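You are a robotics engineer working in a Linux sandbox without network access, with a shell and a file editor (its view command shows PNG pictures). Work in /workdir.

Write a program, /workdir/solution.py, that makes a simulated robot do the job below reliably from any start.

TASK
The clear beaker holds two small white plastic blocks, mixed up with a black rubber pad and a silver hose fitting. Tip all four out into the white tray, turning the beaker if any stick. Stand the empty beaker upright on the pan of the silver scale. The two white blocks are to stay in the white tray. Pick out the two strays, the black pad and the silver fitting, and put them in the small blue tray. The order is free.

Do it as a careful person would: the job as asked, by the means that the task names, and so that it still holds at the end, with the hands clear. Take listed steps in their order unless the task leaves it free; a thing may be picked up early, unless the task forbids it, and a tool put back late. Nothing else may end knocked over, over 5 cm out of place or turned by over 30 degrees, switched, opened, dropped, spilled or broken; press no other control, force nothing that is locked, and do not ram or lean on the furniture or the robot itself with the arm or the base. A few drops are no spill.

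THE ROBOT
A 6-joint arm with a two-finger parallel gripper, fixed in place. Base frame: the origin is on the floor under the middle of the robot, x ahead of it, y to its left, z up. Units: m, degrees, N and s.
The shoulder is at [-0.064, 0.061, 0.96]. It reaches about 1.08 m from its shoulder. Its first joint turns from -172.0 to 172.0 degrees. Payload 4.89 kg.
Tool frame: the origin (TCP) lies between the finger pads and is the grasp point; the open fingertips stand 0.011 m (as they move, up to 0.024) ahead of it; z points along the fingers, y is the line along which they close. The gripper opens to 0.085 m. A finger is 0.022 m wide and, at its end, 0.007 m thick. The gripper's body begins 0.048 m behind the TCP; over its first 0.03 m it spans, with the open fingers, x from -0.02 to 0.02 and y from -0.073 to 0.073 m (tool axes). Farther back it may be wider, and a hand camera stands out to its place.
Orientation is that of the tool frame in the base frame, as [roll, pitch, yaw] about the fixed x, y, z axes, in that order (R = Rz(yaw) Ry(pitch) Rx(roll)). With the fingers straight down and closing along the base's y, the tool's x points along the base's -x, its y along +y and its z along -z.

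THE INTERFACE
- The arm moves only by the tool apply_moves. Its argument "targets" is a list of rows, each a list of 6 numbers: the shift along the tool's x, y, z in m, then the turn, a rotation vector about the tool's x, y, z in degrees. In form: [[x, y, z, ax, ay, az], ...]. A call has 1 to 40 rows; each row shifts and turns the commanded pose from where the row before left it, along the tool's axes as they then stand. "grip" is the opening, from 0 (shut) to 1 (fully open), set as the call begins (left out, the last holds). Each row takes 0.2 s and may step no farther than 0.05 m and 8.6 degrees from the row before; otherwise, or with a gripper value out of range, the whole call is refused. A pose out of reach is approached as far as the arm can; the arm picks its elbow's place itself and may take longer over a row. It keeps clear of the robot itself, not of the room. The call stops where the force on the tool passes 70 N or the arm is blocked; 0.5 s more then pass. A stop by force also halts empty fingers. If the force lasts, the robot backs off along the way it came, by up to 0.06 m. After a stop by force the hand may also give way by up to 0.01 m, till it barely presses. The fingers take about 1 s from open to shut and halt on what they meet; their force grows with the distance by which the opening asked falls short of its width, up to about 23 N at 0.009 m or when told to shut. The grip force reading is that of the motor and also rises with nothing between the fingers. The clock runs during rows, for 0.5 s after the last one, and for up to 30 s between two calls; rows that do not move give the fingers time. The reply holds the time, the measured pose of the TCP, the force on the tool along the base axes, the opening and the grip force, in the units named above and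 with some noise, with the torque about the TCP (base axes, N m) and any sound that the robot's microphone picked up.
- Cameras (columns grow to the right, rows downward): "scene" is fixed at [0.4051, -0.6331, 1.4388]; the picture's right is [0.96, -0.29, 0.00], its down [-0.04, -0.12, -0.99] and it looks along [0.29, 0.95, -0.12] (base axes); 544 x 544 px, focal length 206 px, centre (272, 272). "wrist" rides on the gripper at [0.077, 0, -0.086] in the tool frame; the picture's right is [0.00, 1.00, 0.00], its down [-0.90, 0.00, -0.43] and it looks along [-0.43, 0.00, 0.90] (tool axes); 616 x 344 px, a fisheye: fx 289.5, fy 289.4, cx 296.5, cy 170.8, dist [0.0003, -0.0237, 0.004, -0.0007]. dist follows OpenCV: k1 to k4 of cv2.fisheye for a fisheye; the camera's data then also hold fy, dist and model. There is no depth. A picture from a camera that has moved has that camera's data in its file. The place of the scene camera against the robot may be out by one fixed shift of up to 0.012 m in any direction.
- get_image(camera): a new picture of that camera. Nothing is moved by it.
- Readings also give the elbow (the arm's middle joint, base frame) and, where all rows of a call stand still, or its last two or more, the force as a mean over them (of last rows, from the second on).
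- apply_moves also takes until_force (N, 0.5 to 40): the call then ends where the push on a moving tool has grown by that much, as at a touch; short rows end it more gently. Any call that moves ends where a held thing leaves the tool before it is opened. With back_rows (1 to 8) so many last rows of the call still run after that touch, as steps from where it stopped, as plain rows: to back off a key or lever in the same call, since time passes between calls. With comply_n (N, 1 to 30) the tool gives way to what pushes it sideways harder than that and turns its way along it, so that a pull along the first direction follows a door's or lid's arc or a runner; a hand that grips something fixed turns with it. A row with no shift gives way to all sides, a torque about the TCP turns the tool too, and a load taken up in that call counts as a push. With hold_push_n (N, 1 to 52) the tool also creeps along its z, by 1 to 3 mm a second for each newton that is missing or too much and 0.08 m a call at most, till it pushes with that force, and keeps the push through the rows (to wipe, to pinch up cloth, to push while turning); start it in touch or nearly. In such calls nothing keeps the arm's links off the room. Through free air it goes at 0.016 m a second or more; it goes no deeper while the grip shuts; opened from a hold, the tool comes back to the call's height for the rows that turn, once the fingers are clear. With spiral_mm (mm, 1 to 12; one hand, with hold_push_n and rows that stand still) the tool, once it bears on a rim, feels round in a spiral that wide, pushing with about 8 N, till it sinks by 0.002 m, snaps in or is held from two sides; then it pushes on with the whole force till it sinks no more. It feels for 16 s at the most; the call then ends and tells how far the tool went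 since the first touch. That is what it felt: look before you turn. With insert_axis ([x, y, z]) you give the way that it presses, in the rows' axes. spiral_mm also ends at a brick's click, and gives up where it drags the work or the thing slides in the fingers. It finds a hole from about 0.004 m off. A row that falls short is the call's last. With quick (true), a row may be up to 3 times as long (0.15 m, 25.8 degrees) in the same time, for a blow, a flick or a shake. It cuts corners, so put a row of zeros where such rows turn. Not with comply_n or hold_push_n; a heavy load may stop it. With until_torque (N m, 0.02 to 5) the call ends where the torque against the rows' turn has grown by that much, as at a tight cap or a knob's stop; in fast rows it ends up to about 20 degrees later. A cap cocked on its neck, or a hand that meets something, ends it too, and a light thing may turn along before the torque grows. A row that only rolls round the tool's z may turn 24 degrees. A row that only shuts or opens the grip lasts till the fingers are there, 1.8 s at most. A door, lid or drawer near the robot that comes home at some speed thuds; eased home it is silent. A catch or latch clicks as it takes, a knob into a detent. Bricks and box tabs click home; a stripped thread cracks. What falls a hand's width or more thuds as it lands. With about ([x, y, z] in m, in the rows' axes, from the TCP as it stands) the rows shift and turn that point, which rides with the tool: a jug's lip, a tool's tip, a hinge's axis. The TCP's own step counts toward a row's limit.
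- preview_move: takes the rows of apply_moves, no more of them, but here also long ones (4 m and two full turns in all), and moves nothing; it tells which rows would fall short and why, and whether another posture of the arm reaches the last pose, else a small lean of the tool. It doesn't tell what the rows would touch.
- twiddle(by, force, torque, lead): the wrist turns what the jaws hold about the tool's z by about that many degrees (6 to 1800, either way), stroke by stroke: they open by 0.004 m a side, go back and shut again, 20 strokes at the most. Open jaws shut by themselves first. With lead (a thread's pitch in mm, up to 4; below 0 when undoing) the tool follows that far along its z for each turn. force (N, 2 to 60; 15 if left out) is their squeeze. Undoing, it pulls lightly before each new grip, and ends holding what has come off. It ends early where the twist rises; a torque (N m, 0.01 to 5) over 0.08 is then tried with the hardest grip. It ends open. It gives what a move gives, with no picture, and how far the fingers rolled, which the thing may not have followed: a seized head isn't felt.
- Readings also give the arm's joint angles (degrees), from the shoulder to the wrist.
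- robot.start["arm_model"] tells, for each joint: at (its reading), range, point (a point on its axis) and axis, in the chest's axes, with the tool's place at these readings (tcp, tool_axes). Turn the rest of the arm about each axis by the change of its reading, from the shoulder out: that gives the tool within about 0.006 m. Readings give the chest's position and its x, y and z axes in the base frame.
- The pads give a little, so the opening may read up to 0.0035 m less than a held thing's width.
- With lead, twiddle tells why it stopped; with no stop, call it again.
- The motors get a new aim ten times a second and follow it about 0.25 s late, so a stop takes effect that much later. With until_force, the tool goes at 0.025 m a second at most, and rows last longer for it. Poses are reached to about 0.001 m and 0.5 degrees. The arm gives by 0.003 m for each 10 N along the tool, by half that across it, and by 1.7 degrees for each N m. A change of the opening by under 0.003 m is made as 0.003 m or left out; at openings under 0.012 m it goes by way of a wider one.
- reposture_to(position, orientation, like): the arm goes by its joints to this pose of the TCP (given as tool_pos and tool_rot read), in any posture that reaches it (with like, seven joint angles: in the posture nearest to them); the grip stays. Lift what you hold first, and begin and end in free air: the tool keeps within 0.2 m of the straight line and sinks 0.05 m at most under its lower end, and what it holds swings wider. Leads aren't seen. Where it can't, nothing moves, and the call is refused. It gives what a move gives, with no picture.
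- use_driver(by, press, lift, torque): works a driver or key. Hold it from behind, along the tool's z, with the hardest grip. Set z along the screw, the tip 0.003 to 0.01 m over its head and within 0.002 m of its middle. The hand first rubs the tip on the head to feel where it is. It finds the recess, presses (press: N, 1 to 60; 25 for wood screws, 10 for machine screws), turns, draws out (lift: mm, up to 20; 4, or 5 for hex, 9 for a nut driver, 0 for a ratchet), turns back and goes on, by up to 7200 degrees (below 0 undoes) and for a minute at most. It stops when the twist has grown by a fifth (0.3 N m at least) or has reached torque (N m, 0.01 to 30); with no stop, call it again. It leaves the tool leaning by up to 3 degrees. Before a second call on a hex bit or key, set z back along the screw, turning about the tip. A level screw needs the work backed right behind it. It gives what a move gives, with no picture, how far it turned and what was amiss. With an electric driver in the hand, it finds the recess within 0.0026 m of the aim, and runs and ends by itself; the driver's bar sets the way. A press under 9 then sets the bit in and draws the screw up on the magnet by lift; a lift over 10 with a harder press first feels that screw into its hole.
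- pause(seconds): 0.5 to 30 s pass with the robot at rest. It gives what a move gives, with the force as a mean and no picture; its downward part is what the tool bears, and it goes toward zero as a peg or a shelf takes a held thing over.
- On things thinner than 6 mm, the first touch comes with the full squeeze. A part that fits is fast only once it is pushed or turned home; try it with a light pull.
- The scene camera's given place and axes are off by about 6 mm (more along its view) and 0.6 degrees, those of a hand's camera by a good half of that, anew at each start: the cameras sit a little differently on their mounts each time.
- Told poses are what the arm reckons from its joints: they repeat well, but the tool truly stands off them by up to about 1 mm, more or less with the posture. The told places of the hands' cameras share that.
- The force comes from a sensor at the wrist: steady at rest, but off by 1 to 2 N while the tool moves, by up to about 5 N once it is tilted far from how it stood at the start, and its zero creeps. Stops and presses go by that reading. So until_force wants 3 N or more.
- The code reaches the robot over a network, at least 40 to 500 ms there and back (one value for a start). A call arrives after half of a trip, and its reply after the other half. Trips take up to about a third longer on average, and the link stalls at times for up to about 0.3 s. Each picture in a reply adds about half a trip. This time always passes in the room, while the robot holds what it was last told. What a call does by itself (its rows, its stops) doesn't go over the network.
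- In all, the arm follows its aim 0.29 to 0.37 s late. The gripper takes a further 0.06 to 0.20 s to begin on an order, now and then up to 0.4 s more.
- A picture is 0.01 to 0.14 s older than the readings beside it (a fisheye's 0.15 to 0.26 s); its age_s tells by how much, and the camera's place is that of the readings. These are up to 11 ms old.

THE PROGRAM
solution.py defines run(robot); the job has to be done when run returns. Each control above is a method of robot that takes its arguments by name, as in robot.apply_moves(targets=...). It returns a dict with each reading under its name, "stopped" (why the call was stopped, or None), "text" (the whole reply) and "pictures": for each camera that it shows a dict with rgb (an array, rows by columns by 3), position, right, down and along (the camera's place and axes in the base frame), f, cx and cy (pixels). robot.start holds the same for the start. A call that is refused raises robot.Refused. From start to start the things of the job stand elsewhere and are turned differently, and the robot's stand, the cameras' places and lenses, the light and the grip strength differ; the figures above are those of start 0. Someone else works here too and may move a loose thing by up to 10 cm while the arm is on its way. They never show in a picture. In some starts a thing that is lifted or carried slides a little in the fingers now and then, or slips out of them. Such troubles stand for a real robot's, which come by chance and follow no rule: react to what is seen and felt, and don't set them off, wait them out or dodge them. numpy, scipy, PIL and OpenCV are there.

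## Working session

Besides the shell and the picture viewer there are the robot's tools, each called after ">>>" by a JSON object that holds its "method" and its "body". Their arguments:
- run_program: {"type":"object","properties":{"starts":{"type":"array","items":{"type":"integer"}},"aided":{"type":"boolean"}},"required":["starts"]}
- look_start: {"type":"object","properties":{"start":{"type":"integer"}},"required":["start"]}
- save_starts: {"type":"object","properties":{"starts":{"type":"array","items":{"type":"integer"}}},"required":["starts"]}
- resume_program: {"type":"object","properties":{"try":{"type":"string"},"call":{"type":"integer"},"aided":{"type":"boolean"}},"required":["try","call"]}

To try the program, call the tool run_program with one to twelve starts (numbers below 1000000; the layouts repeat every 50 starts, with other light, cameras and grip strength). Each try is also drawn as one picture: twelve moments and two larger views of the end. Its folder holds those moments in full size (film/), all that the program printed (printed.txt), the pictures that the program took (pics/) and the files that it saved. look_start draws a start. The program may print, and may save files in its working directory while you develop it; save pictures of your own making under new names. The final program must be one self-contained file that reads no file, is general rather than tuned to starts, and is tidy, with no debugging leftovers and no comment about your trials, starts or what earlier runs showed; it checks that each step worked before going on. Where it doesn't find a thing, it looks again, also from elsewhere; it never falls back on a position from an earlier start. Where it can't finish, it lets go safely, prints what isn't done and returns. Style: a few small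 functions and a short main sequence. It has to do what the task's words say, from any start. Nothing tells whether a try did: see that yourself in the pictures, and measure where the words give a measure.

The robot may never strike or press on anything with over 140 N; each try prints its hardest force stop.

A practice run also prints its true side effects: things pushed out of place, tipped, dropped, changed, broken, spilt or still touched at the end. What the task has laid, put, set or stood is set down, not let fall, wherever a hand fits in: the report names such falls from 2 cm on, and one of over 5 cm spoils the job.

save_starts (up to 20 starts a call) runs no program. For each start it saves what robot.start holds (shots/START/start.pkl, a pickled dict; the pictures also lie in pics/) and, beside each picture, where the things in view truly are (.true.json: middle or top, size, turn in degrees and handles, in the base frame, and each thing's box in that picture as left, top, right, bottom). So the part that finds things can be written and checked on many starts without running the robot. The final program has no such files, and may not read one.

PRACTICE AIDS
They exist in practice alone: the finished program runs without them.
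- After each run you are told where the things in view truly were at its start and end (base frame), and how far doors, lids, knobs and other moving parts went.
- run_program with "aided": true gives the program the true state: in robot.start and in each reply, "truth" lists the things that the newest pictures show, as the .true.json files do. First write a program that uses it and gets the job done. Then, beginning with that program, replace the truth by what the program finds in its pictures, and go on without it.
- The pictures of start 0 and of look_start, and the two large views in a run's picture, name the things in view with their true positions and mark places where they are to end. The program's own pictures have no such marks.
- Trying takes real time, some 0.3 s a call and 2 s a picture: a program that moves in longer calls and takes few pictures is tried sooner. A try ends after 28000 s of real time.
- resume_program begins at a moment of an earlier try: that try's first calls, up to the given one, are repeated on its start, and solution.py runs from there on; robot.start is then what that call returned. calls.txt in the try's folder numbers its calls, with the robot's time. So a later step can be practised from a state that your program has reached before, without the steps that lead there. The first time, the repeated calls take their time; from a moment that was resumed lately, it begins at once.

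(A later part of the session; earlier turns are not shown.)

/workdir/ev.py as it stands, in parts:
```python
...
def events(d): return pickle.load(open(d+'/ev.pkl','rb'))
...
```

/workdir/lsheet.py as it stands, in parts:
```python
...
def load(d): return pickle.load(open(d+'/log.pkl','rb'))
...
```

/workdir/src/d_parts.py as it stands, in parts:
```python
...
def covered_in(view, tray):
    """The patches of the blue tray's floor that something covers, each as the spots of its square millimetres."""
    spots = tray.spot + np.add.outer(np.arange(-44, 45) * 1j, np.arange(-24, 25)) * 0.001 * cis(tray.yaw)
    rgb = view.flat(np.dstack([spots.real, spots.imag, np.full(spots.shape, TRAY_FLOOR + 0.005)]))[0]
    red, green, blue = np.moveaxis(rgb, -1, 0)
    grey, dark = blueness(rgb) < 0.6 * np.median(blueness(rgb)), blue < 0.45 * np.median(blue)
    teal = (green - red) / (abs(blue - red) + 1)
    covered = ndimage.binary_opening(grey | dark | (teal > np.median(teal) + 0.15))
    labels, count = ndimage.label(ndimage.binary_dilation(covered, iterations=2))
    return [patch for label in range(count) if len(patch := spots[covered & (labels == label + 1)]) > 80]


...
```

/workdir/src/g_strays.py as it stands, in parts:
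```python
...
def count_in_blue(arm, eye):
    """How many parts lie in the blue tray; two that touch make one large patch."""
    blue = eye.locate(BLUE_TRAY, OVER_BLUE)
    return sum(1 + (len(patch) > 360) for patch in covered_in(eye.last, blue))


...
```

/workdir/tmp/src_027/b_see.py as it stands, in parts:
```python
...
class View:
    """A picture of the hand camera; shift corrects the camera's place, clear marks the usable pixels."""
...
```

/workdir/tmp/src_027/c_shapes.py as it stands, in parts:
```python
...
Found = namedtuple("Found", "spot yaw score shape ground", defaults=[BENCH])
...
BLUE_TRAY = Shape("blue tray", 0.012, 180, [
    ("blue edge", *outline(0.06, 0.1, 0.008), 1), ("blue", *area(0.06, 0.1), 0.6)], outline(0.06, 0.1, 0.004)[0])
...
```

View /workdir/tmp/a.jpg

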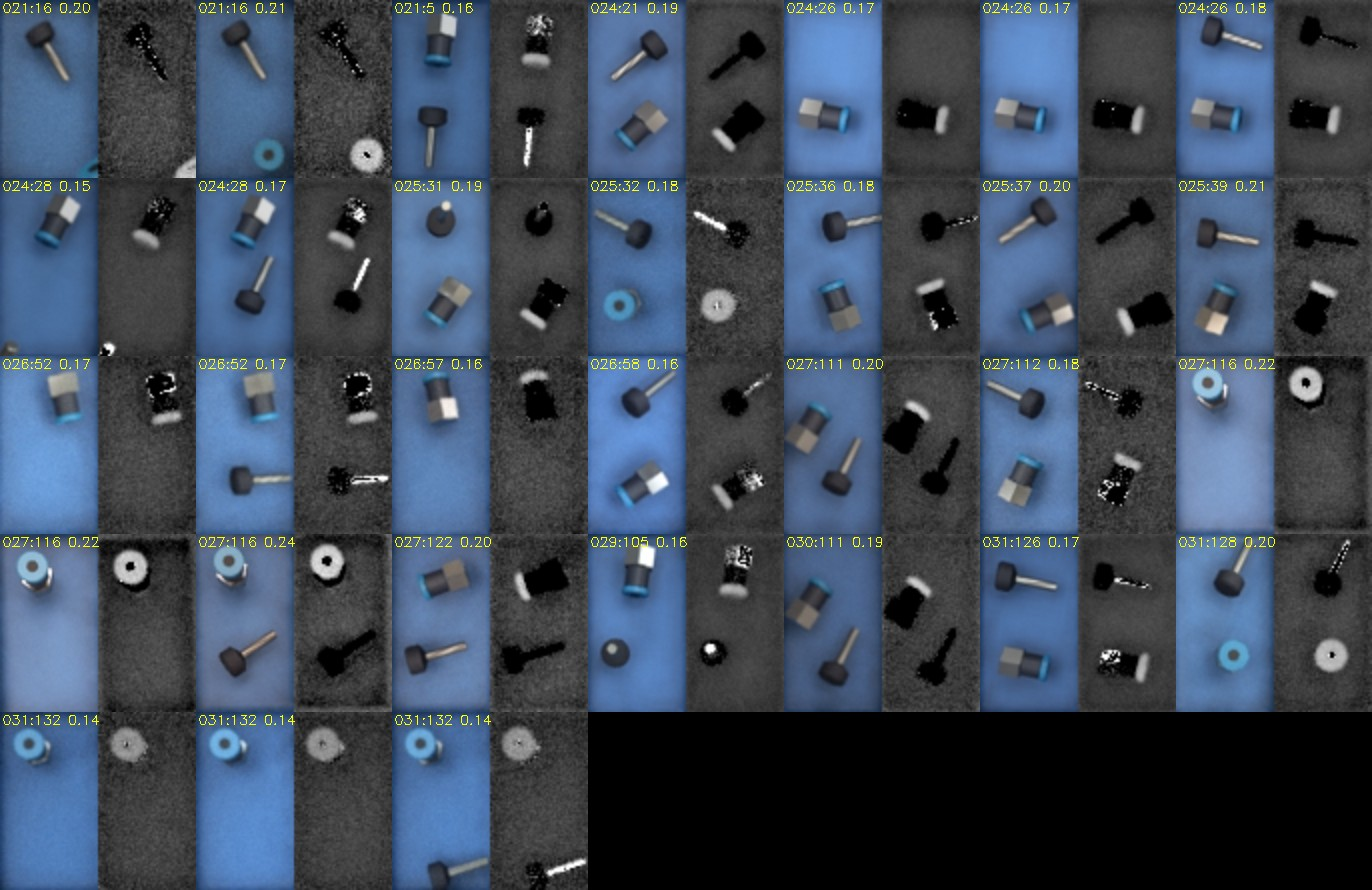

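```bash
cd /workdir && sed -i 's/(teal > np.median(teal) + 0.15)/(teal > np.median(teal) + 0.075)/' src/d_parts.py && cat > t_blob.py <<'E'
from ev import *
import collections
S=pickle.load(open('tmp/bset.pkl','rb'));R=collections.defaultdict(list)
for o in S:
    p=covered_in(View(o['pic'],*o['cal']),Found(*o['tray'],BLUE_TRAY))
    R[o['d']].append(('m' if 'move_to' in o['at'] else 'c')+','.join(str(len(x)) for x in p))
for d,v in R.items(): print(d,' '.join(v),end=' | ')
E
python t_blob.py
```

```text
021:11 m c253 m248 c240,344 | 021:12 m c173 m171 c161,222 | 021:16 m c223 m227 c221,232 | 021:22 m c214 m211 c309,206 | 021:5 m c330 m334 c335,196 | 021:6 m c220 m213 c211,312 | 024:21 m c215 m218 c210,328 | 024:23 m c172 m176 c167,325 | 024:24 m c223 m226 c221,322 | 024:25 m c234 m234 c224,328 | 024:26 c m c329 c329 c327 m327 c206,321 | 024:27 c m c226 m224 c221,318 | 024:28 m c336 m339 c323,207 | 024:29 m c321 m316 c316,194 | 025:30 m c216 m217 c218,326 | 025:31 m c179 m168 c165,328 | 025:32 m c224 m222 c218,236 | 025:33 m c204 m197 c200,304 | 025:34 c m c324 c325 c321 c322 m326 c311,203 | 025:35 m c221 m220 c214,342 | 025:36 m c219 c219 m221 c216,327 | 025:37 m c227 m228 c219,351 | 025:38 m c159 m163 c152,310 | 025:39 m c227 m221 c215,354 | 026:34 m c205 m206 c204,315 | 026:50 m c311 m317 c312,192 | 026:51 m c219 m221 c213,308 | 026:52 m c348 m348 c347,206 | 026:53 m c173 m174 c149,324 | 026:57 c m c338 m329 c325,200 | 026:58 m c216 c220 m218 c208,322 | 026:59 m c214 m213 c207,309 | 026:60 m c202 m206 c198,301 | 026:63 m c218 m221 c211,309 | 026:64 m c208 m205 c202,324 | 026:70 m c204 m209 c203,211 | 027:104 m c174 m182 c167,325 | 027:105 m c319 m320 c197 m c209 c209 c206 c211 m c209 m c212 c215 c211 c212 c212 m c219 m c212 c217 m c222 | 027:106 m c222 m225 c211,312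 | 027:111 m c337 m329 c341,213 | 027:112 m c233 m227 c211,327 | 027:115 m c160 m155 c150,310 | 027:116 m c284 m296 c290,221 | 027:117 m c160 m164 c158,308 | 027:118 m c176 m168 c174,341 | 027:119 m c322 m324 c317,192 | 027:121 m c220 m227 c216,332 | 027:122 m c216 m222 c332,211 | 028:105 m318 c315,189 | 029:105 m147 c340,140 | 030:111 m340 c336,222 | 031:123 m c325 m328 c321,212 | 031:124 m c210 m206 c207,319 | 031:125 m c178 m167 c164,324 | 031:126 m c212 m215 c206,318 | 031:127 m c229 m232 c230,323 | 031:128 m c240 m234 c228,215 | 031:129 m c231 m220 c223,324 | 031:130 m c167 m174 c158,320 | 031:131 m c224 m219 c212,322 | 031:132 m c231 m229 c239,212 | 031:133 m c198 m203 c191,309 | 031:135 m c248 m240 c241,328 | 
```

```bash
cd /workdir && sed -i 's/(len(patch) > 360)/(len(patch) > 410)/' src/g_strays.py && ./build.sh dev
```

```text
1032 solution.py
```

>>> {"method": "run_program", "body": {"starts": [136,137,138,139,150,151,152,153,154,155,156,157]}}

```text
start 136: the program ran to its end; ended at 398 s after 154 calls; force stops 0; side effects: none; picture: runs/032_start136/film.png
truly, at the start (base frame, m): lab beaker middle [0.548, 0.283, 0.847], turned -174.0 degrees; weighing tray middle [0.853, -0.057, 0.817], turned -164.0 degrees; bench scale pan top [0.669, 0.573, 0.818], turned -45.0 degrees; weighing tray top [0.853, -0.057, 0.804], turned -164.0 degrees; spacer tray middle [1.047, -0.116, 0.807], turned 22.0 degrees
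truly, at the end (base frame, m): lab beaker middle [0.67, 0.563, 0.865], turned -166.0 degrees; weighing tray middle [0.854, -0.057, 0.817], turned -164.0 degrees; bench scale pan top [0.669, 0.573, 0.818], turned -45.0 degrees; weighing tray top [0.854, -0.057, 0.804], turned -164.0 degrees; spacer tray middle [1.046, -0.112, 0.807], turned 22.0 degrees; printer switch middle [0.779, 0.446, 0.895], turned to 60.0 degrees (shut 0.0, open 60.0); bench scale middle [0.656, 0.56, 0.809], turned -45.0 degrees; bench scale tare button middle [0.634, 0.46, 0.819], slid to -0.0 (shut 0.0, open 0.002); print button middle [0.814, 0.4, 0.89], slid to -0.0 (shut 0.0, open 0.004); alcohol dispenser dish middle [0.757, 0.799, 0.882], slid to -0.0 (shut 0.0, open 0.012); label roll middle [0.861, 0.486, 0.833], turned 135.0 degrees; antistatic brush middle [0.875, 0.652, 0.817], turned -145.0 degrees; alcohol dispenser middle [0.757, 0.799, 0.84], turned 135.0 degrees; tester power switch middle [0.871, 0.303, 0.864], turned to 60.0 degrees (shut 0.0, open 60.0); mode dial middle [0.919, 0.255, 0.864], turned to 0.0 degrees (shut 0.0, open 120.0)
truly, parts that move: reset button slides from 0 (shut) to 4 (open) mm: -0 at the start, -0 to -0 on the way, -0 at the end; mode dial turns from 0 (shut) to 120 (open) degrees: 0 at the start, 0 to 0 on the way, 0 at the end; start button slides from 0 (shut) to 4 (open) mm: -0 at the start, -0 to -0 on the way, -0 at the end; emergency stop button slides from 0 (shut) to 8 (open) mm: 0 at the start, 0 to 0 on the way, 0 at the end; alcohol dispenser dish slides from 0 (shut) to 12 (open) mm: -0 at the start, -0 to -0 on the way, -0 at the end; tester power switch turns from 0 (shut) to 60 (open) degrees: 60 at the start, 60 to 60 on the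 way, 60 at the end; printer switch turns from 0 (shut) to 60 (open) degrees: 60 at the start, 60 to 60 on the way, 60 at the end; bench scale tare button slides from 0 (shut) to 2 (open) mm: -0 at the start, -0 to -0 on the way, -0 at the end
trouble: the arm fell short

start 137: the program ran to its end; ended at 357 s after 137 calls; force stops 0; side effects: none; picture: runs/032_start137/film.png
truly, at the start (base frame, m): lab beaker middle [0.521, 0.141, 0.847], turned 70.0 degrees; weighing tray middle [0.825, 0.057, 0.817], turned -38.0 degrees; bench scale pan top [0.59, 0.581, 0.818], turned -45.0 degrees; weighing tray top [0.825, 0.057, 0.804], turned -38.0 degrees; spacer tray middle [1.035, -0.266, 0.807], turned -154.0 degrees
truly, at the end (base frame, m): lab beaker middle [0.589, 0.579, 0.865], turned 131.0 degrees; weighing tray middle [0.825, 0.057, 0.817], turned -38.0 degrees; bench scale pan top [0.59, 0.581, 0.818], turned -45.0 degrees; weighing tray top [0.825, 0.057, 0.804], turned -38.0 degrees; printer switch middle [0.708, 0.446, 0.895], turned to 60.0 degrees (shut 0.0, open 60.0); bench scale middle [0.577, 0.569, 0.809], turned -45.0 degrees; alcohol dispenser dish middle [0.686, 0.799, 0.882], slid to -0.0 (shut 0.0, open 0.012); bench scale tare button middle [0.555, 0.469, 0.819], slid to -0.0 (shut 0.0, open 0.002); print button middle [0.743, 0.4, 0.89], slid to -0.0 (shut 0.0, open 0.004); label roll middle [0.79, 0.486, 0.833], turned 135.0 degrees; antistatic brush middle [0.796, 0.66, 0.817], turned -145.0 degrees; alcohol dispenser middle [0.686, 0.799, 0.84], turned 135.0 degrees; tester power switch middle [0.8, 0.303, 0.864], turned to 60.0 degrees (shut 0.0, open 60.0)
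truly, parts that move: start button slides from 0 (shut) to 4 (open) mm: -0 at the start, -0 to -0 on the way, -0 at the end; printer switch turns from 0 (shut) to 60 (open) degrees: 60 at the start, 60 to 60 on the way, 60 at the end; alcohol dispenser dish slides from 0 (shut) to 12 (open) mm: -0 at the start, -0 to -0 on the way, -0 at the end; tester power switch turns from 0 (shut) to 60 (open) degrees: 60 at the start, 60 to 60 on the way, 60 at the end; mode dial turns from 0 (shut) to 120 (open) degrees: 0 at the start, 0 to 0 on the way, 0 at the end; bench scale tare button slides from 0 (shut) to 2 (open) mm: -0 at the start, -0 to -0 on the way, -0 at the end; print button slides from 0 (shut) to 4 (open) mm: -0 at the start, -0 to -0 on the way, -0 at the end; reset button slides from 0 (shut) to 4 (open) mm: -0 at the start, -0 to -0 on the way, -0 at the end

start 138: the program ran to its end; ended at 311 s after 131 calls; force stops 0; side effects: none; picture: runs/032_start138/film.png
truly, at the start (base frame, m): lab beaker middle [0.48, 0.254, 0.847], turned 97.0 degrees; weighing tray middle [0.672, 0.167, 0.817], turned -9.0 degrees; bench scale pan top [0.535, 0.636, 0.818], turned -45.0 degrees; weighing tray top [0.672, 0.167, 0.804], turned -9.0 degrees; spacer tray middle [0.838, -0.001, 0.807], turned -57.0 degrees
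truly, at the end (base frame, m): lab beaker middle [0.536, 0.635, 0.865], turned 145.0 degrees; weighing tray middle [0.672, 0.167, 0.817], turned -9.0 degrees; bench scale pan top [0.535, 0.636, 0.818], turned -45.0 degrees; guide block middle [0.65, 0.164, 0.809], turned -120.0 degrees; weighing tray top [0.672, 0.167, 0.804], turned -9.0 degrees; guide block middle [0.719, 0.145, 0.809], turned -114.0 degrees; spacer tray middle [0.837, 0.003, 0.807], turned -57.0 degrees; bench scale middle [0.523, 0.623, 0.809], turned -45.0 degrees; alcohol dispenser dish middle [0.686, 0.799, 0.882], slid to -0.0 (shut 0.0, open 0.012); bench scale tare button middle [0.501, 0.523, 0.819], slid to -0.0 (shut 0.0, open 0.002); alcohol dispenser middle [0.686, 0.799, 0.84], turned 135.0 degrees; printer switch middle [0.708, 0.446, 0.895], turned to 60.0 degrees (shut 0.0, open 60.0); antistatic brush middle [0.742, 0.715, 0.817], turned -145.0 degrees; print button middle [0.743, 0.4, 0.89], slid to -0.0 (shut 0.0, open 0.004); label roll middle [0.79, 0.486, 0.833], turned 135.0 degrees
truly, parts that move: bench scale tare button slides from 0 (shut) to 2 (open) mm: -0 at the start, -0 to -0 on the way, -0 at the end; emergency stop button slides from 0 (shut) to 8 (open) mm: 0 at the start, 0 to 0 on the way, 0 at the end; mode dial turns from 0 (shut) to 120 (open) degrees: 0 at the start, 0 to 0 on the way, 0 at the end; tester power switch turns from 0 (shut) to 60 (open) degrees: 60 at the start, 60 to 60 on the way, 60 at the end; start button slides from 0 (shut) to 4 (open) mm: -0 at the start, -0 to -0 on the way, -0 at the end; reset button slides from 0 (shut) to 4 (open) mm: -0 at the start, -0 to -0 on the way, -0 at the end; print button slides from 0 (shut) to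 4 (open) mm: -0 at the start, -0 to -0 on the way, -0 at the end; alcohol dispenser dish slides from 0 (shut) to 12 (open) mm: -0 at the start, -0 to -0 on the way, -0 at the end

start 139: the program ran to its end; ended at 314 s after 132 calls; force stops 0; side effects: none; picture: runs/032_start139/film.png
truly, at the start (base frame, m): lab beaker middle [0.642, 0.288, 0.847], turned 111.0 degrees; weighing tray middle [0.771, 0.103, 0.817], turned -79.0 degrees; bench scale pan top [0.612, 0.513, 0.818], turned -45.0 degrees; weighing tray top [0.771, 0.103, 0.804], turned -79.0 degrees; spacer tray middle [0.926, 0.028, 0.807], turned -7.0 degrees; parts bin middle [0.014, 0.75, 1.093], turned 135.0 degrees
truly, at the end (base frame, m): lab beaker middle [0.612, 0.507, 0.865], turned 133.0 degrees; weighing tray middle [0.772, 0.1, 0.817], turned -79.0 degrees; bench scale pan top [0.612, 0.513, 0.818], turned -45.0 degrees; guide block middle [0.784, 0.1, 0.812], turned -57.0 degrees; weighing tray top [0.772, 0.1, 0.804], turned -79.0 degrees; guide block middle [0.771, 0.143, 0.809], turned -104.0 degrees; spare clamp pad middle [0.928, 0.062, 0.809], turned -174.0 degrees; spacer tray middle [0.926, 0.031, 0.807], turned -6.0 degrees; hose fitting middle [0.927, 0.013, 0.811], turned -78.0 degrees; bench scale middle [0.6, 0.501, 0.809], turned -45.0 degrees; printer switch middle [0.814, 0.411, 0.895], turned to 60.0 degrees (shut 0.0, open 60.0); bench scale tare button middle [0.578, 0.401, 0.819], slid to -0.0 (shut 0.0, open 0.002); antistatic brush middle [0.819, 0.593, 0.817], turned -145.0 degrees; print button middle [0.849, 0.364, 0.89], slid to -0.0 (shut 0.0, open 0.004); alcohol dispenser dish middle [0.792, 0.764, 0.882], slid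 to -0.0 (shut 0.0, open 0.012); label roll middle [0.896, 0.45, 0.833], turned 135.0 degrees
truly, parts that move: bench scale tare button slides from 0 (shut) to 2 (open) mm: -0 at the start, -0 to -0 on the way, -0 at the end; mode dial turns from 0 (shut) to 120 (open) degrees: 0 at the start, 0 to 0 on the way, 0 at the end; emergency stop button slides from 0 (shut) to 8 (open) mm: 0 at the start, 0 to 0 on the way, 0 at the end; tester power switch turns from 0 (shut) to 60 (open) degrees: 60 at the start, 60 to 60 on the way, 60 at the end; printer switch turns from 0 (shut) to 60 (open) degrees: 60 at the start, 60 to 60 on the way, 60 at the end; reset button slides from 0 (shut) to 4 (open) mm: -0 at the start, -0 to -0 on the way, -0 at the end; start button slides from 0 (shut) to 4 (open) mm: -0 at the start, -0 to -0 on the way, -0 at the end; print button slides from 0 (shut) to 4 (open) mm: -0 at the start, -0 to -0 on the way, -0 at the end

start 150: the program ran to its end; ended at 222 s after 95 calls; force stops 0; side effects: none; picture: runs/032_start150/film.png
truly, at the start (base frame, m): lab beaker middle [0.37, 0.375, 0.847], turned 14.0 degrees; weighing tray middle [0.636, 0.187, 0.817], turned -90.0 degrees; bench scale pan top [0.528, 0.57, 0.818], turned -45.0 degrees; weighing tray top [0.636, 0.187, 0.804], turned -90.0 degrees; spacer tray middle [0.871, -0.007, 0.807], turned -43.0 degrees; parts bin middle [-0.092, 0.785, 1.093], turned 135.0 degrees
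truly, at the end (base frame, m): lab beaker middle [0.371, 0.375, 0.847], turned 25.0 degrees; weighing tray middle [0.636, 0.187, 0.817], turned -90.0 degrees; bench scale pan top [0.528, 0.57, 0.818], turned -45.0 degrees; guide block middle [0.622, 0.141, 0.809], turned 3.0 degrees; weighing tray top [0.636, 0.187, 0.804], turned -90.0 degrees; guide block middle [0.67, 0.141, 0.809], turned -67.0 degrees; spare clamp pad middle [0.617, 0.195, 0.809], turned 10.0 degrees; spacer tray middle [0.871, -0.007, 0.807], turned -43.0 degrees; hose fitting middle [0.647, 0.213, 0.811], turned -33.0 degrees; bench scale tare button middle [0.493, 0.457, 0.819], slid to -0.0 (shut 0.0, open 0.002); bench scale middle [0.515, 0.557, 0.809], turned -45.0 degrees
truly, parts that move: bench scale tare button slides from 0 (shut) to 2 (open) mm: -0 at the start, -0 to -0 on the way, -0 at the end; emergency stop button slides from 0 (shut) to 8 (open) mm: 0 at the start, 0 to 0 on the way, 0 at the end; mode dial turns from 0 (shut) to 120 (open) degrees: 0 at the start, 0 to 0 on the way, 0 at the end; tester power switch turns from 0 (shut) to 60 (open) degrees: 60 at the start, 60 to 60 on the way, 60 at the end; start button slides from 0 (shut) to 4 (open) mm: -0 at the start, -0 to -0 on the way, -0 at the end; reset button slides from 0 (shut) to 4 (open) mm: -0 at the start, -0 to -0 on the way, -0 at the end; print button slides from 0 (shut) to 4 (open) mm: -0 at the start, -0 to -0 on the way, -0 at the end; printer switch turns from 0 (shut) to 60 (open) degrees: 60 at the start, 60 to 60 on the way, 60 at the end
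trouble: the scale is not where it was
trouble: the arm fell short
trouble: the arm fell short
trouble: the arm fell short
trouble: the arm fell short
Stopped, because the arm fell short. Not done: stand it on the scale; get all four parts into the white tray; move the strays to the blue tray; leave just the two blocks in the white tray; leave the beaker on the pan
trouble: the arm fell short

start 151: the program ran to its end; ended at 391 s after 156 calls; force stops 0; side effects: none; picture: runs/032_start151/film.png
truly, at the start (base frame, m): lab beaker middle [0.501, 0.339, 0.847], turned 27.0 degrees; weighing tray middle [0.757, 0.081, 0.817], turned 31.0 degrees; bench scale pan top [0.616, 0.555, 0.818], turned -45.0 degrees; weighing tray top [0.757, 0.081, 0.804], turned 31.0 degrees; spacer tray middle [0.939, -0.082, 0.807], turned -98.0 degrees; hose fitting middle [0.517, 0.338, 0.815], turned 27.0 degrees; bench scale tare button middle [0.581, 0.443, 0.819], slid to -0.0 (shut 0.0, open 0.002)
truly, at the end (base frame, m): lab beaker middle [0.612, 0.553, 0.865], turned 39.0 degrees; weighing tray middle [0.754, 0.08, 0.817], turned 30.0 degrees; bench scale pan top [0.616, 0.555, 0.818], turned -45.0 degrees; guide block middle [0.731, 0.069, 0.809], turned 129.0 degrees; weighing tray top [0.754, 0.08, 0.804], turned 30.0 degrees; guide block middle [0.738, 0.025, 0.812], turned 129.0 degrees; spacer tray middle [0.939, -0.082, 0.807], turned -98.0 degrees; printer switch middle [0.708, 0.446, 0.895], turned to 60.0 degrees (shut 0.0, open 60.0); bench scale middle [0.603, 0.542, 0.809], turned -45.0 degrees; print button middle [0.743, 0.4, 0.89], slid to -0.0 (shut 0.0, open 0.004); bench scale tare button middle [0.581, 0.443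, 0.819], slid to -0.0 (shut 0.0, open 0.002); label roll middle [0.79, 0.486, 0.833], turned 135.0 degrees; alcohol dispenser dish middle [0.686, 0.799, 0.882], slid to -0.0 (shut 0.0, open 0.012); antistatic brush middle [0.822, 0.634, 0.817], turned -145.0 degrees; alcohol dispenser middle [0.686, 0.799, 0.84], turned 135.0 degrees; tester power switch middle [0.8, 0.303, 0.864], turned to 60.0 degrees (shut 0.0, open 60.0)
truly, parts that move: bench scale tare button slides from 0 (shut) to 2 (open) mm: -0 at the start, -0 to -0 on the way, -0 at the end; emergency stop button slides from 0 (shut) to 8 (open) mm: 0 at the start, 0 to 0 on the way, 0 at the end; tester power switch turns from 0 (shut) to 60 (open) degrees: 60 at the start, 60 to 60 on the way, 60 at the end; start button slides from 0 (shut) to 4 (open) mm: -0 at the start, -0 to -0 on the way, -0 at the end; reset button slides from 0 (shut) to 4 (open) mm: -0 at the start, -0 to -0 on the way, -0 at the end; mode dial turns from 0 (shut) to 120 (open) degrees: 0 at the start, 0 to 0 on the way, 0 at the end; alcohol dispenser dish slides from 0 (shut) to 12 (open) mm: -0 at the start, -0 to -0 on the way, -0 at the end; printer switch turns from 0 (shut) to 60 (open) degrees: 60 at the start, 60 to 60 on the way, 60 at the end

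start 152: the program ran to its end; ended at 381 s after 164 calls; force stops 0; side effects: none; picture: runs/032_start152/film.png
truly, at the start (base frame, m): lab beaker middle [0.506, 0.361, 0.847], turned -36.0 degrees; weighing tray middle [0.818, 0.132, 0.817], turned 53.0 degrees; bench scale pan top [0.561, 0.603, 0.818], turned -45.0 degrees; weighing tray top [0.818, 0.132, 0.804], turned 53.0 degrees; guide block middle [0.513, 0.376, 0.809], turned -36.0 degrees; spare clamp pad middle [0.527, 0.366, 0.819], turned -36.0 degrees; spacer tray middle [0.892, -0.072, 0.807], turned -164.0 degrees
truly, at the end (base frame, m): lab beaker middle [0.56, 0.602, 0.865], turned -11.0 degrees; weighing tray middle [0.819, 0.132, 0.817], turned 53.0 degrees; bench scale pan top [0.561, 0.603, 0.818], turned -45.0 degrees; guide block middle [0.867, 0.141, 0.809], turned -41.0 degrees; weighing tray top [0.819, 0.132, 0.804], turned 53.0 degrees; guide block middle [0.834, 0.137, 0.809], turned 92.0 degrees; spacer tray middle [0.891, -0.064, 0.807], turned -164.0 degrees; hose fitting middle [0.899, -0.086, 0.811], turned 95.0 degrees; bench scale middle [0.548, 0.59, 0.809], turned -45.0 degrees; printer switch middle [0.743, 0.482, 0.895], turned to 60.0 degrees (shut 0.0, open 60.0); bench scale tare button middle [0.526, 0.491, 0.819], slid to -0.0 (shut 0.0, open 0.002); alcohol dispenser dish middle [0.721, 0.834, 0.882], slid to -0.0 (shut 0.0, open 0.012); antistatic brush middle [0.767, 0.682, 0.817], turned -145.0 degrees; print button middle [0.779, 0.435, 0.89], slid to -0.0 (shut 0.0, open 0.004); alcohol dispenser middle [0.721, 0.834, 0.84], turned 135.0 degrees; label roll middle [0.825, 0.521, 0.833], turned 135.0 degrees
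truly, parts that move: bench scale tare button slides from 0 (shut) to 2 (open) mm: -0 at the start, -0 to -0 on the way, -0 at the end; emergency stop button slides from 0 (shut) to 8 (open) mm: 0 at the start, 0 to 0 on the way, 0 at the end; tester power switch turns from 0 (shut) to 60 (open) degrees: 60 at the start, 60 to 60 on the way, 60 at the end; start button slides from 0 (shut) to 4 (open) mm: -0 at the start, -0 to -0 on the way, -0 at the end; reset button slides from 0 (shut) to 4 (open) mm: -0 at the start, -0 to -0 on the way, -0 at the end; mode dial turns from 0 (shut) to 120 (open) degrees: 0 at the start, 0 to 0 on the way, 0 at the end; alcohol dispenser dish slides from 0 (shut) to 12 (open) mm: -0 at the start, -0 to -0 on the way, -0 at the end; printer switch turns from 0 (shut) to 60 (open) degrees: 60 at the start, 60 to 60 on the way, 60 at the end
trouble: the beaker has slid in the fingers

start 153: the program ran to its end; ended at 383 s after 137 calls; force stops 0; side effects: none; picture: runs/032_start153/film.png
truly, at the start (base frame, m): lab beaker middle [0.52, 0.187, 0.847], turned -81.0 degrees; weighing tray middle [0.759, 0.005, 0.817], turned 34.0 degrees; bench scale pan top [0.578, 0.479, 0.818], turned -45.0 degrees; weighing tray top [0.759, 0.005, 0.804], turned 34.0 degrees; spacer tray middle [1.022, -0.301, 0.807], turned -131.0 degrees
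truly, at the end (base frame, m): lab beaker middle [0.574, 0.473, 0.865], turned -36.0 degrees; weighing tray middle [0.759, 0.005, 0.817], turned 34.0 degrees; bench scale pan top [0.578, 0.479, 0.818], turned -45.0 degrees; guide block middle [0.823, 0.005, 0.809], turned 93.0 degrees; weighing tray top [0.759, 0.005, 0.804], turned 34.0 degrees; guide block middle [0.76, -0.048, 0.809], turned 17.0 degrees; spacer tray middle [1.022, -0.301, 0.807], turned -131.0 degrees; bench scale middle [0.566, 0.467, 0.809], turned -45.0 degrees; printer switch middle [0.779, 0.375, 0.895], turned to 60.0 degrees (shut 0.0, open 60.0); bench scale tare button middle [0.544, 0.367, 0.819], slid to -0.0 (shut 0.0, open 0.002); print button middle [0.814, 0.329, 0.89], slid to -0.0 (shut 0.0, open 0.004); antistatic brush middle [0.785, 0.559, 0.817], turned -145.0 degrees; alcohol dispenser dish middle [0.757, 0.728, 0.882], slid to -0.0 (shut 0.0, open 0.012); label roll middle [0.861, 0.415, 0.833], turned 135.0 degrees; alcohol dispenser middle [0.757, 0.728, 0.84], turned 135.0 degrees; tester power switch middle [0.871, 0.232, 0.864], turned to 60.0 degrees (shut 0.0, open 60.0)
truly, parts that move: bench scale tare button slides from 0 (shut) to 2 (open) mm: -0 at the start, -0 to -0 on the way, -0 at the end; emergency stop button slides from 0 (shut) to 8 (open) mm: 0 at the start, 0 to 0 on the way, 0 at the end; start button slides from 0 (shut) to 4 (open) mm: -0 at the start, -0 to -0 on the way, -0 at the end; reset button slides from 0 (shut) to 4 (open) mm: -0 at the start, -0 to -0 on the way, -0 at the end; alcohol dispenser dish slides from 0 (shut) to 12 (open) mm: -0 at the start, -0 to -0 on the way, -0 at the end; tester power switch turns from 0 (shut) to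 60 (open) degrees: 60 at the start, 60 to 60 on the way, 60 at the end; printer switch turns from 0 (shut) to 60 (open) degrees: 60 at the start, 60 to 60 on the way, 60 at the end; print button slides from 0 (shut) to 4 (open) mm: -0 at the start, -0 to -0 on the way, -0 at the end

start 154: the program ran to its end; ended at 407 s after 164 calls; force stops 0; side effects: none; picture: runs/032_start154/film.png
truly, at the start (base frame, m): lab beaker middle [0.47, 0.183, 0.847], turned -36.0 degrees; weighing tray middle [0.841, -0.131, 0.817], turned 98.0 degrees; bench scale pan top [0.655, 0.516, 0.818], turned -45.0 degrees; weighing tray top [0.841, -0.131, 0.804], turned 98.0 degrees; guide block middle [0.478, 0.198, 0.809], turned -35.0 degrees; spare clamp pad middle [0.492, 0.188, 0.819], turned -35.0 degrees; spacer tray middle [0.993, -0.327, 0.807], turned -27.0 degrees; hose fitting middle [0.477, 0.168, 0.815], turned -36.0 degrees
truly, at the end (base frame, m): lab beaker middle [0.654, 0.517, 0.865], turned 16.0 degrees; weighing tray middle [0.841, -0.131, 0.817], turned 98.0 degrees; bench scale pan top [0.655, 0.516, 0.818], turned -45.0 degrees; weighing tray top [0.841, -0.131, 0.804], turned 98.0 degrees; spacer tray middle [0.985, -0.329, 0.807], turned -29.0 degrees; printer switch middle [0.743, 0.411, 0.895], turned to 60.0 degrees (shut 0.0, open 60.0); bench scale middle [0.642, 0.503, 0.809], turned -45.0 degrees; print button middle [0.779, 0.364, 0.89], slid to -0.0 (shut 0.0, open 0.004); bench scale tare button middle [0.62, 0.404, 0.819], slid to -0.0 (shut 0.0, open 0.002); label roll middle [0.825, 0.45, 0.833], turned 135.0 degrees; alcohol dispenser dish middle [0.721, 0.764, 0.882], slid to -0.0 (shut 0.0,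 open 0.012); antistatic brush middle [0.861, 0.595, 0.817], turned -145.0 degrees; alcohol dispenser middle [0.721, 0.764, 0.84], turned 135.0 degrees; tester power switch middle [0.836, 0.267, 0.864], turned to 60.0 degrees (shut 0.0, open 60.0); mode dial middle [0.884, 0.219, 0.864], turned to 0.0 degrees (shut 0.0, open 120.0)
truly, parts that move: start button slides from 0 (shut) to 4 (open) mm: -0 at the start, -0 to -0 on the way, -0 at the end; printer switch turns from 0 (shut) to 60 (open) degrees: 60 at the start, 60 to 60 on the way, 60 at the end; alcohol dispenser dish slides from 0 (shut) to 12 (open) mm: -0 at the start, -0 to -0 on the way, -0 at the end; tester power switch turns from 0 (shut) to 60 (open) degrees: 60 at the start, 60 to 60 on the way, 60 at the end; bench scale tare button slides from 0 (shut) to 2 (open) mm: -0 at the start, -0 to -0 on the way, -0 at the end; print button slides from 0 (shut) to 4 (open) mm: -0 at the start, -0 to -0 on the way, -0 at the end; mode dial turns from 0 (shut) to 120 (open) degrees: 0 at the start, 0 to 0 on the way, 0 at the end; reset button slides from 0 (shut) to 4 (open) mm: -0 at the start, -0 to -0 on the way, -0 at the end

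start 155: the program ran to its end; ended at 397 s after 145 calls; force stops 0; side effects: none; picture: runs/032_start155/film.png
truly, at the start (base frame, m): lab beaker middle [0.542, 0.176, 0.847], turned 141.0 degrees; weighing tray middle [0.634, 0.008, 0.817], turned 127.0 degrees; bench scale pan top [0.521, 0.493, 0.818], turned -45.0 degrees; guide block middle [0.554, 0.173, 0.809], turned 141.0 degrees; weighing tray top [0.634, 0.008, 0.804], turned 127.0 degrees; spacer tray middle [0.964, -0.18, 0.807], turned 83.0 degrees; hose fitting middle [0.536, 0.191, 0.815], turned 141.0 degrees
truly, at the end (base frame, m): lab beaker middle [0.522, 0.491, 0.865], turned -172.0 degrees; weighing tray middle [0.634, 0.008, 0.817], turned 127.0 degrees; bench scale pan top [0.521, 0.493, 0.818], turned -45.0 degrees; guide block middle [0.625, 0.042, 0.809], turned -160.0 degrees; weighing tray top [0.634, 0.008, 0.804], turned 127.0 degrees; guide block middle [0.64, 0.017, 0.813], turned -141.0 degrees; spacer tray middle [0.964, -0.18, 0.807], turned 83.0 degrees; hose fitting middle [0.948, -0.178, 0.811], turned 90.0 degrees; bench scale middle [0.508, 0.48, 0.809], turned -45.0 degrees; printer switch middle [0.708, 0.375, 0.895], turned to 60.0 degrees (shut 0.0, open 60.0); bench scale tare button middle [0.486, 0.38, 0.819], slid to -0.0 (shut 0.0, open 0.002); alcohol dispenser dish middle [0.686, 0.728, 0.882], slid to -0.0 (shut 0.0, open 0.012); antistatic brush middle [0.728, 0.572, 0.817], turned -145.0 degrees; print button middle [0.743, 0.329, 0.89], slid to -0.0 (shut 0.0, open 0.004); alcohol dispenser middle [0.686, 0.728, 0.84], turned 135.0 degrees; label roll middle [0.79, 0.415, 0.833], turned 135.0 degrees
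truly, parts that move: bench scale tare button slides from 0 (shut) to 2 (open) mm: -0 at the start, -0 to -0 on the way, -0 at the end; printer switch turns from 0 (shut) to 60 (open) degrees: 60 at the start, 60 to 60 on the way, 60 at the end; print button slides from 0 (shut) to 4 (open) mm: -0 at the start, -0 to -0 on the way, -0 at the end; emergency stop button slides from 0 (shut) to 8 (open) mm: 0 at the start, 0 to 0 on the way, 0 at the end; mode dial turns from 0 (shut) to 120 (open) degrees: 0 at the start, 0 to 0 on the way, 0 at the end; tester power switch turns from 0 (shut) to 60 (open) degrees: 60 at the start, 60 to 60 on the way, 60 at the end; start button slides from 0 (shut) to 4 (open) mm: -0 at the start, -0 to -0 on the way, -0 at the end; reset button slides from 0 (shut) to 4 (open) mm: -0 at the start, -0 to -0 on the way, -0 at the end

start 156: the program ran to its end; ended at 327 s after 137 calls; force stops 0; side effects: none; picture: runs/032_start156/film.png
truly, at the start (base frame, m): lab beaker middle [0.436, 0.311, 0.847], turned 44.0 degrees; weighing tray middle [0.561, 0.15, 0.817], turned 157.0 degrees; bench scale pan top [0.525, 0.568, 0.818], turned -45.0 degrees; guide block middle [0.432, 0.299, 0.809], turned 44.0 degrees; weighing tray top [0.561, 0.15, 0.804], turned 157.0 degrees; guide block middle [0.422, 0.322, 0.809], turned 44.0 degrees; spare clamp pad middle [0.434, 0.334, 0.819], turned 44.0 degrees; spacer tray middle [0.768, -0.078, 0.807], turned -76.0 degrees; hose fitting middle [0.451, 0.315, 0.815], turned 44.0 degrees
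truly, at the end (base frame, m): lab beaker middle [0.521, 0.559, 0.865], turned 80.0 degrees; weighing tray middle [0.562, 0.15, 0.817], turned 157.0 degrees; bench scale pan top [0.525, 0.568, 0.818], turned -45.0 degrees; guide block middle [0.585, 0.09, 0.813], turned -94.0 degrees; weighing tray top [0.562, 0.15, 0.804], turned 157.0 degrees; guide block middle [0.54, 0.136, 0.809], turned 175.0 degrees; spare clamp pad middle [0.791, -0.073, 0.809], turned 119.0 degrees; spacer tray middle [0.768, -0.078, 0.807], turned -76.0 degrees; hose fitting middle [0.752, -0.081, 0.811], turned 94.0 degrees; reset button middle [0.884, 0.184, 0.86], slid to -0.0 (shut 0.0, open 0.004); mode dial middle [0.849, 0.255, 0.864], turned to 0.0 degrees (shut 0.0, open 120.0); tester power switch middle [0.8, 0.303, 0.864], turned to 60.0 degrees (shut 0.0, open 60.0); start button middle [0.925, 0.143, 0.86], slid to -0.0 (shut 0.0, open 0.004)
truly, parts that move: bench scale tare button slides from 0 (shut) to 2 (open) mm: -0 at the start, -0 to -0 on the way, -0 at the end; start button slides from 0 (shut) to 4 (open) mm: -0 at the start, -0 to -0 on the way, -0 at the end; reset button slides from 0 (shut) to 4 (open) mm: -0 at the start, -0 to -0 on the way, -0 at the end; emergency stop button slides from 0 (shut) to 8 (open) mm: 0 at the start, 0 to 0 on the way, 0 at the end; mode dial turns from 0 (shut) to 120 (open) degrees: 0 at the start, 0 to 0 on the way, 0 at the end; tester power switch turns from 0 (shut) to 60 (open) degrees: 60 at the start, 60 to 60 on the way, 60 at the end; printer switch turns from 0 (shut) to 60 (open) degrees: 60 at the start, 60 to 60 on the way, 60 at the end; print button slides from 0 (shut) to 4 (open) mm: -0 at the start, -0 to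 -0 on the way, -0 at the end
trouble: a block does not show in the white tray
Stopped, because a block does not show in the white tray. Not done: leave just the two blocks in the white tray; leave the beaker on the pan

start 157: the program ran to its end; ended at 336 s after 136 calls; force stops 0; side effects: none; picture: runs/032_start157/film.png
truly, at the start (base frame, m): lab beaker middle [0.741, 0.163, 0.847], turned -50.0 degrees; weighing tray middle [0.871, -0.158, 0.817], turned -51.0 degrees; bench scale pan top [0.575, 0.547, 0.818], turned -45.0 degrees; weighing tray top [0.871, -0.158, 0.804], turned -51.0 degrees; spacer tray middle [0.996, -0.281, 0.807], turned -83.0 degrees
truly, at the end (base frame, m): lab beaker middle [0.575, 0.545, 0.865], turned -14.0 degrees; bench scale pan top [0.575, 0.547, 0.818], turned -45.0 degrees; bench scale middle [0.562, 0.534, 0.809], turned -45.0 degrees; printer switch middle [0.743, 0.411, 0.895], turned to 60.0 degrees (shut 0.0, open 60.0); bench scale tare button middle [0.54, 0.434, 0.819], slid to -0.0 (shut 0.0, open 0.002); alcohol dispenser dish middle [0.721, 0.764, 0.882], slid to -0.0 (shut 0.0, open 0.012); antistatic brush middle [0.781, 0.626, 0.817], turned -145.0 degrees; print button middle [0.779, 0.364, 0.89], slid to -0.0 (shut 0.0, open 0.004); alcohol dispenser middle [0.721, 0.764, 0.84], turned 135.0 degrees; label roll middle [0.825, 0.45, 0.833], turned 135.0 degrees; tester power switch middle [0.836, 0.267, 0.864], turned to 60.0 degrees (shut 0.0, open 60.0)
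truly, parts that move: bench scale tare button slides from 0 (shut) to 2 (open) mm: -0 at the start, -0 to -0 on the way, -0 at the end; start button slides from 0 (shut) to 4 (open) mm: -0 at the start, -0 to -0 on the way, -0 at the end; reset button slides from 0 (shut) to 4 (open) mm: -0 at the start, -0 to -0 on the way, -0 at the end; printer switch turns from 0 (shut) to 60 (open) degrees: 60 at the start, 60 to 60 on the way, 60 at the end; print button slides from 0 (shut) to 4 (open) mm: -0 at the start, -0 to -0 on the way, -0 at the end; alcohol dispenser dish slides from 0 (shut) to 12 (open) mm: -0 at the start, -0 to -0 on the way, -0 at the end; tester power switch turns from 0 (shut) to 60 (open) degrees: 60 at the start, 60 to 60 on the way, 60 at the end; emergency stop button slides from 0 (shut) to 8 (open) mm: 0 at the start, 0 to 0 on the way, 0 at the end
```

```bash
cd /workdir && python - <<'E'
from ev import *
for d in('runs/032_start150','runs/032_start136'):
  E=events(d);print(d)
  idx=[i for i,e in enumerate(E) if e['kind']=='trouble']
  show=set(j for i in idx for j in range(i-(9 if i==idx[0] else 3),i+(6 if '136' in d else 1)))
  for i,e in enumerate(E):
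    if i not in show: continue
    if e['kind']=='move': print(e['n'],round(e['t']),e['at'][9:],e['rows'],e['opt'],np.round(e['tool_pos'],3).tolist(),np.round(e['tool_rot']).tolist(),round(e['width']*1000,1),np.int32(e['joint angles']).tolist(),(e['stopped'] or '')[:60])
    elif e['kind']=='match': print('   match',e['name'],e['pic'],[(np.round(x[0],3),round(float(x[2]),2)) for x in e['out'][:2]])
    elif e['kind']=='trouble': print('  TROUBLE',e['out'])
E
python ev.py p runs/032_start156
```

```text
runs/032_start150
61 160 weigh/past_beaker/locate/look/travel/go/follow 12 {} [0.744, 0.486, 1.039] [180.0, 5.0, -160.0] 69.0 [26, 48, 0, 37, 90, 90, 6] 
62 161 weigh/past_beaker/locate/look/view/picture 1 {} [0.744, 0.486, 1.039] [180.0, 5.0, -160.0] 69.0 [26, 48, 0, 37, 90, 90, 6] 
   match scale 17 [(np.complex128(0.858+0.261j), 0.1), (np.complex128(0.973+0.368j), 0.02)]
64 170 weigh/past_beaker/locate/look/travel/go/follow 15 {} [0.896, 0.072, 1.04] [-180.0, 5.0, -160.0] 69.0 [-4, 48, 0, 37, 89, 88, -25] 
65 171 weigh/past_beaker/locate/look/view/picture 1 {} [0.896, 0.072, 1.04] [-180.0, 5.0, -160.0] 69.0 [-4, 48, 0, 37, 89, 88, -25] 
   match scale 18 [(np.complex128(0.827+0.313j), 0.36)]
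67 178 weigh/past_beaker/locate/look/travel/go/follow 4 {} [0.869, 0.093, 1.039] [180.0, 5.0, -158.0] 69.0 [-3, 43, 0, 46, 94, 87, -25] 
68 178 weigh/past_beaker/locate/look/view/picture 1 {} [0.87, 0.093, 1.039] [180.0, 5.0, -158.0] 69.0 [-3, 43, 0, 46, 94, 87, -25] 
   match scale 19 [(np.complex128(0.814+0.294j), 0.13), (np.complex128(0.833+0.42j), 0.04)]
  TROUBLE the scale is not where it was
76 201 let_go/grip 1 {'grip': 1.0} [0.321, 0.366, 0.984] [-180.0, 30.0, -170.0] 85.0 [46, -8, 0, 134, 151, 107, 32] 
77 202 survey/sweep/grip 1 {'grip': 1.0} [0.321, 0.366, 0.984] [-180.0, 30.0, -170.0] 85.0 [46, -8, 0, 134, 151, 107, 32] 
78 204 survey/sweep/travel/go/follow 17 {} [0.315, 0.37, 1.104] [-180.0, 29.0, -167.0] 85.0 [46, -16, 0, 120, 127, 105, 30] 
  TROUBLE the arm fell short
80 206 let_go/grip 1 {'grip': 1.0} [0.315, 0.371, 1.104] [180.0, 30.0, -170.0] 85.0 [47, -16, 0, 121, 129, 107, 33] 
81 207 survey/sweep/grip 1 {'grip': 1.0} [0.315, 0.371, 1.104] [180.0, 30.0, -170.0] 85.0 [47, -16, 0, 121, 129, 107, 33] 
82 209 survey/sweep/travel/go/follow 15 {} [0.311, 0.372, 1.106] [-180.0, 29.0, -168.0] 85.0 [48, -16, 0, 120, 127, 107, 32] 
  TROUBLE the arm fell short
84 211 let_go/grip 1 {'grip': 1.0} [0.311, 0.372, 1.106] [-180.0, 30.0, -170.0] 85.0 [48, -16, 0, 120, 128, 107, 34] 
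85 212 survey/sweep/grip 1 {'grip': 1.0} [0.311, 0.372, 1.106] [-180.0, 30.0, -170.0] 85.0 [48, -16, 0, 120, 128, 107, 34] 
86 214 survey/sweep/travel/go/follow 15 {} [0.311, 0.372, 1.107] [-180.0, 30.0, -170.0] 85.0 [48, -16, 0, 120, 128, 107, 33] 
  TROUBLE the arm fell short
88 216 let_go/grip 1 {'grip': 1.0} [0.311, 0.372, 1.107] [180.0, 30.0, -170.0] 85.0 [48, -16, 0, 120, 127, 108, 34] 
89 217 survey/sweep/grip 1 {'grip': 1.0} [0.311, 0.372, 1.107] [180.0, 30.0, -170.0] 85.0 [48, -16, 0, 120, 127, 108, 34] 
90 218 survey/sweep/travel/go/follow 15 {} [0.311, 0.372, 1.107] [-180.0, 30.0, -170.0] 85.0 [48, -16, 0, 120, 128, 107, 33] 
  TROUBLE the arm fell short
91 220 /follow 2 {} [0.311, 0.372, 1.107] [-180.0, 30.0, -170.0] 85.0 [48, -16, 0, 120, 127, 108, 34] 
92 221 ip 1 {'grip': 1.0} [0.311, 0.372, 1.107] [-180.0, 30.0, -170.0] 85.0 [48, -16, 0, 120, 127, 108, 34] 
93 222  4 {} [0.311, 0.372, 1.107] [180.0, 30.0, -170.0] 85.0 [48, -16, 0, 120, 128, 107, 33] 
  TROUBLE the arm fell short
runs/032_start136
140 384 weigh/is_on_pan/locate/look/travel/go/follow 36 {} [0.643, 0.544, 1.031] [-180.0, 0.0, -137.0] 85.1 [33, 43, 0, 45, 89, 90, -9] 
141 385 weigh/is_on_pan/locate/look/view/picture 1 {} [0.643, 0.544, 1.031] [-180.0, 0.0, -137.0] 85.1 [33, 43, 0, 45, 89, 90, -9] 
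   match scale 28 [(np.complex128(0.657+0.559j), 0.83), (np.complex128(0.613+0.418j), 0.07)]
143 392 weigh/is_on_pan/locate/look/travel/go/follow 5 {} [0.686, 0.579, 0.986] [-180.0, -0.0, -137.0] 85.1 [33, 56, 0, 29, 85, 90, -8] 
144 393 weigh/is_on_pan/locate/look/view/picture 1 {} [0.686, 0.579, 0.986] [-180.0, -0.0, -137.0] 85.1 [33, 56, 0, 29, 85, 90, -8] 
   match beaker 29 [(np.complex128(0.668+0.563j), 0.83), (np.complex128(0.732+0.543j), 0.25)]
146 395 /follow 2 {} [0.687, 0.58, 0.986] [-180.0, -0.0, -137.0] 85.1 [33, 56, 0, 28, 84, 90, -8] 
147 396 ip 1 {'grip': 1.0} [0.687, 0.58, 0.986] [-180.0, -0.0, -137.0] 85.1 [33, 56, 0, 28, 84, 90, -8] 
148 398  4 {} [0.685, 0.579, 1.066] [-180.0, 0.0, -137.0] 85.1 [33, 63, 0, 2, 66, 90, -9] 
  TROUBLE the arm fell short

== runs/032_start156
  plan_pour -72;  shows_through_beaker True;   #65 t173 attempts/weigh/stand_beaker/feel/follow {'until_force': 4} z0.8838 w68.1 f[-0.1  1.3 -0.3] stopped in row 22: the force on the tool changed by as much 
  is_on_pan True;
  parts pic20 fitting7:0.75 pad6:0.92 block17:0.95 block10:0.94;
  parts pic21 fitting7:0.74 pad6:0.94 block17:0.95 block10:0.94;  pick pad merit5.1 w3 o12 4.8;  covered_in [];  covered_in [215];
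  parts pic24 fitting7:0.72 block17:0.95 block10:0.92;  pick fitting merit3.2 w15 o24 16.1;  covered_in [206];  covered_in [204, 302];
  parts pic27 block17:0.93;
  parts pic28 block17:0.93;
  parts pic29 block17:0.93;
  parts pic30 block17:0.93;  trouble a block does not show in the white tray;
```

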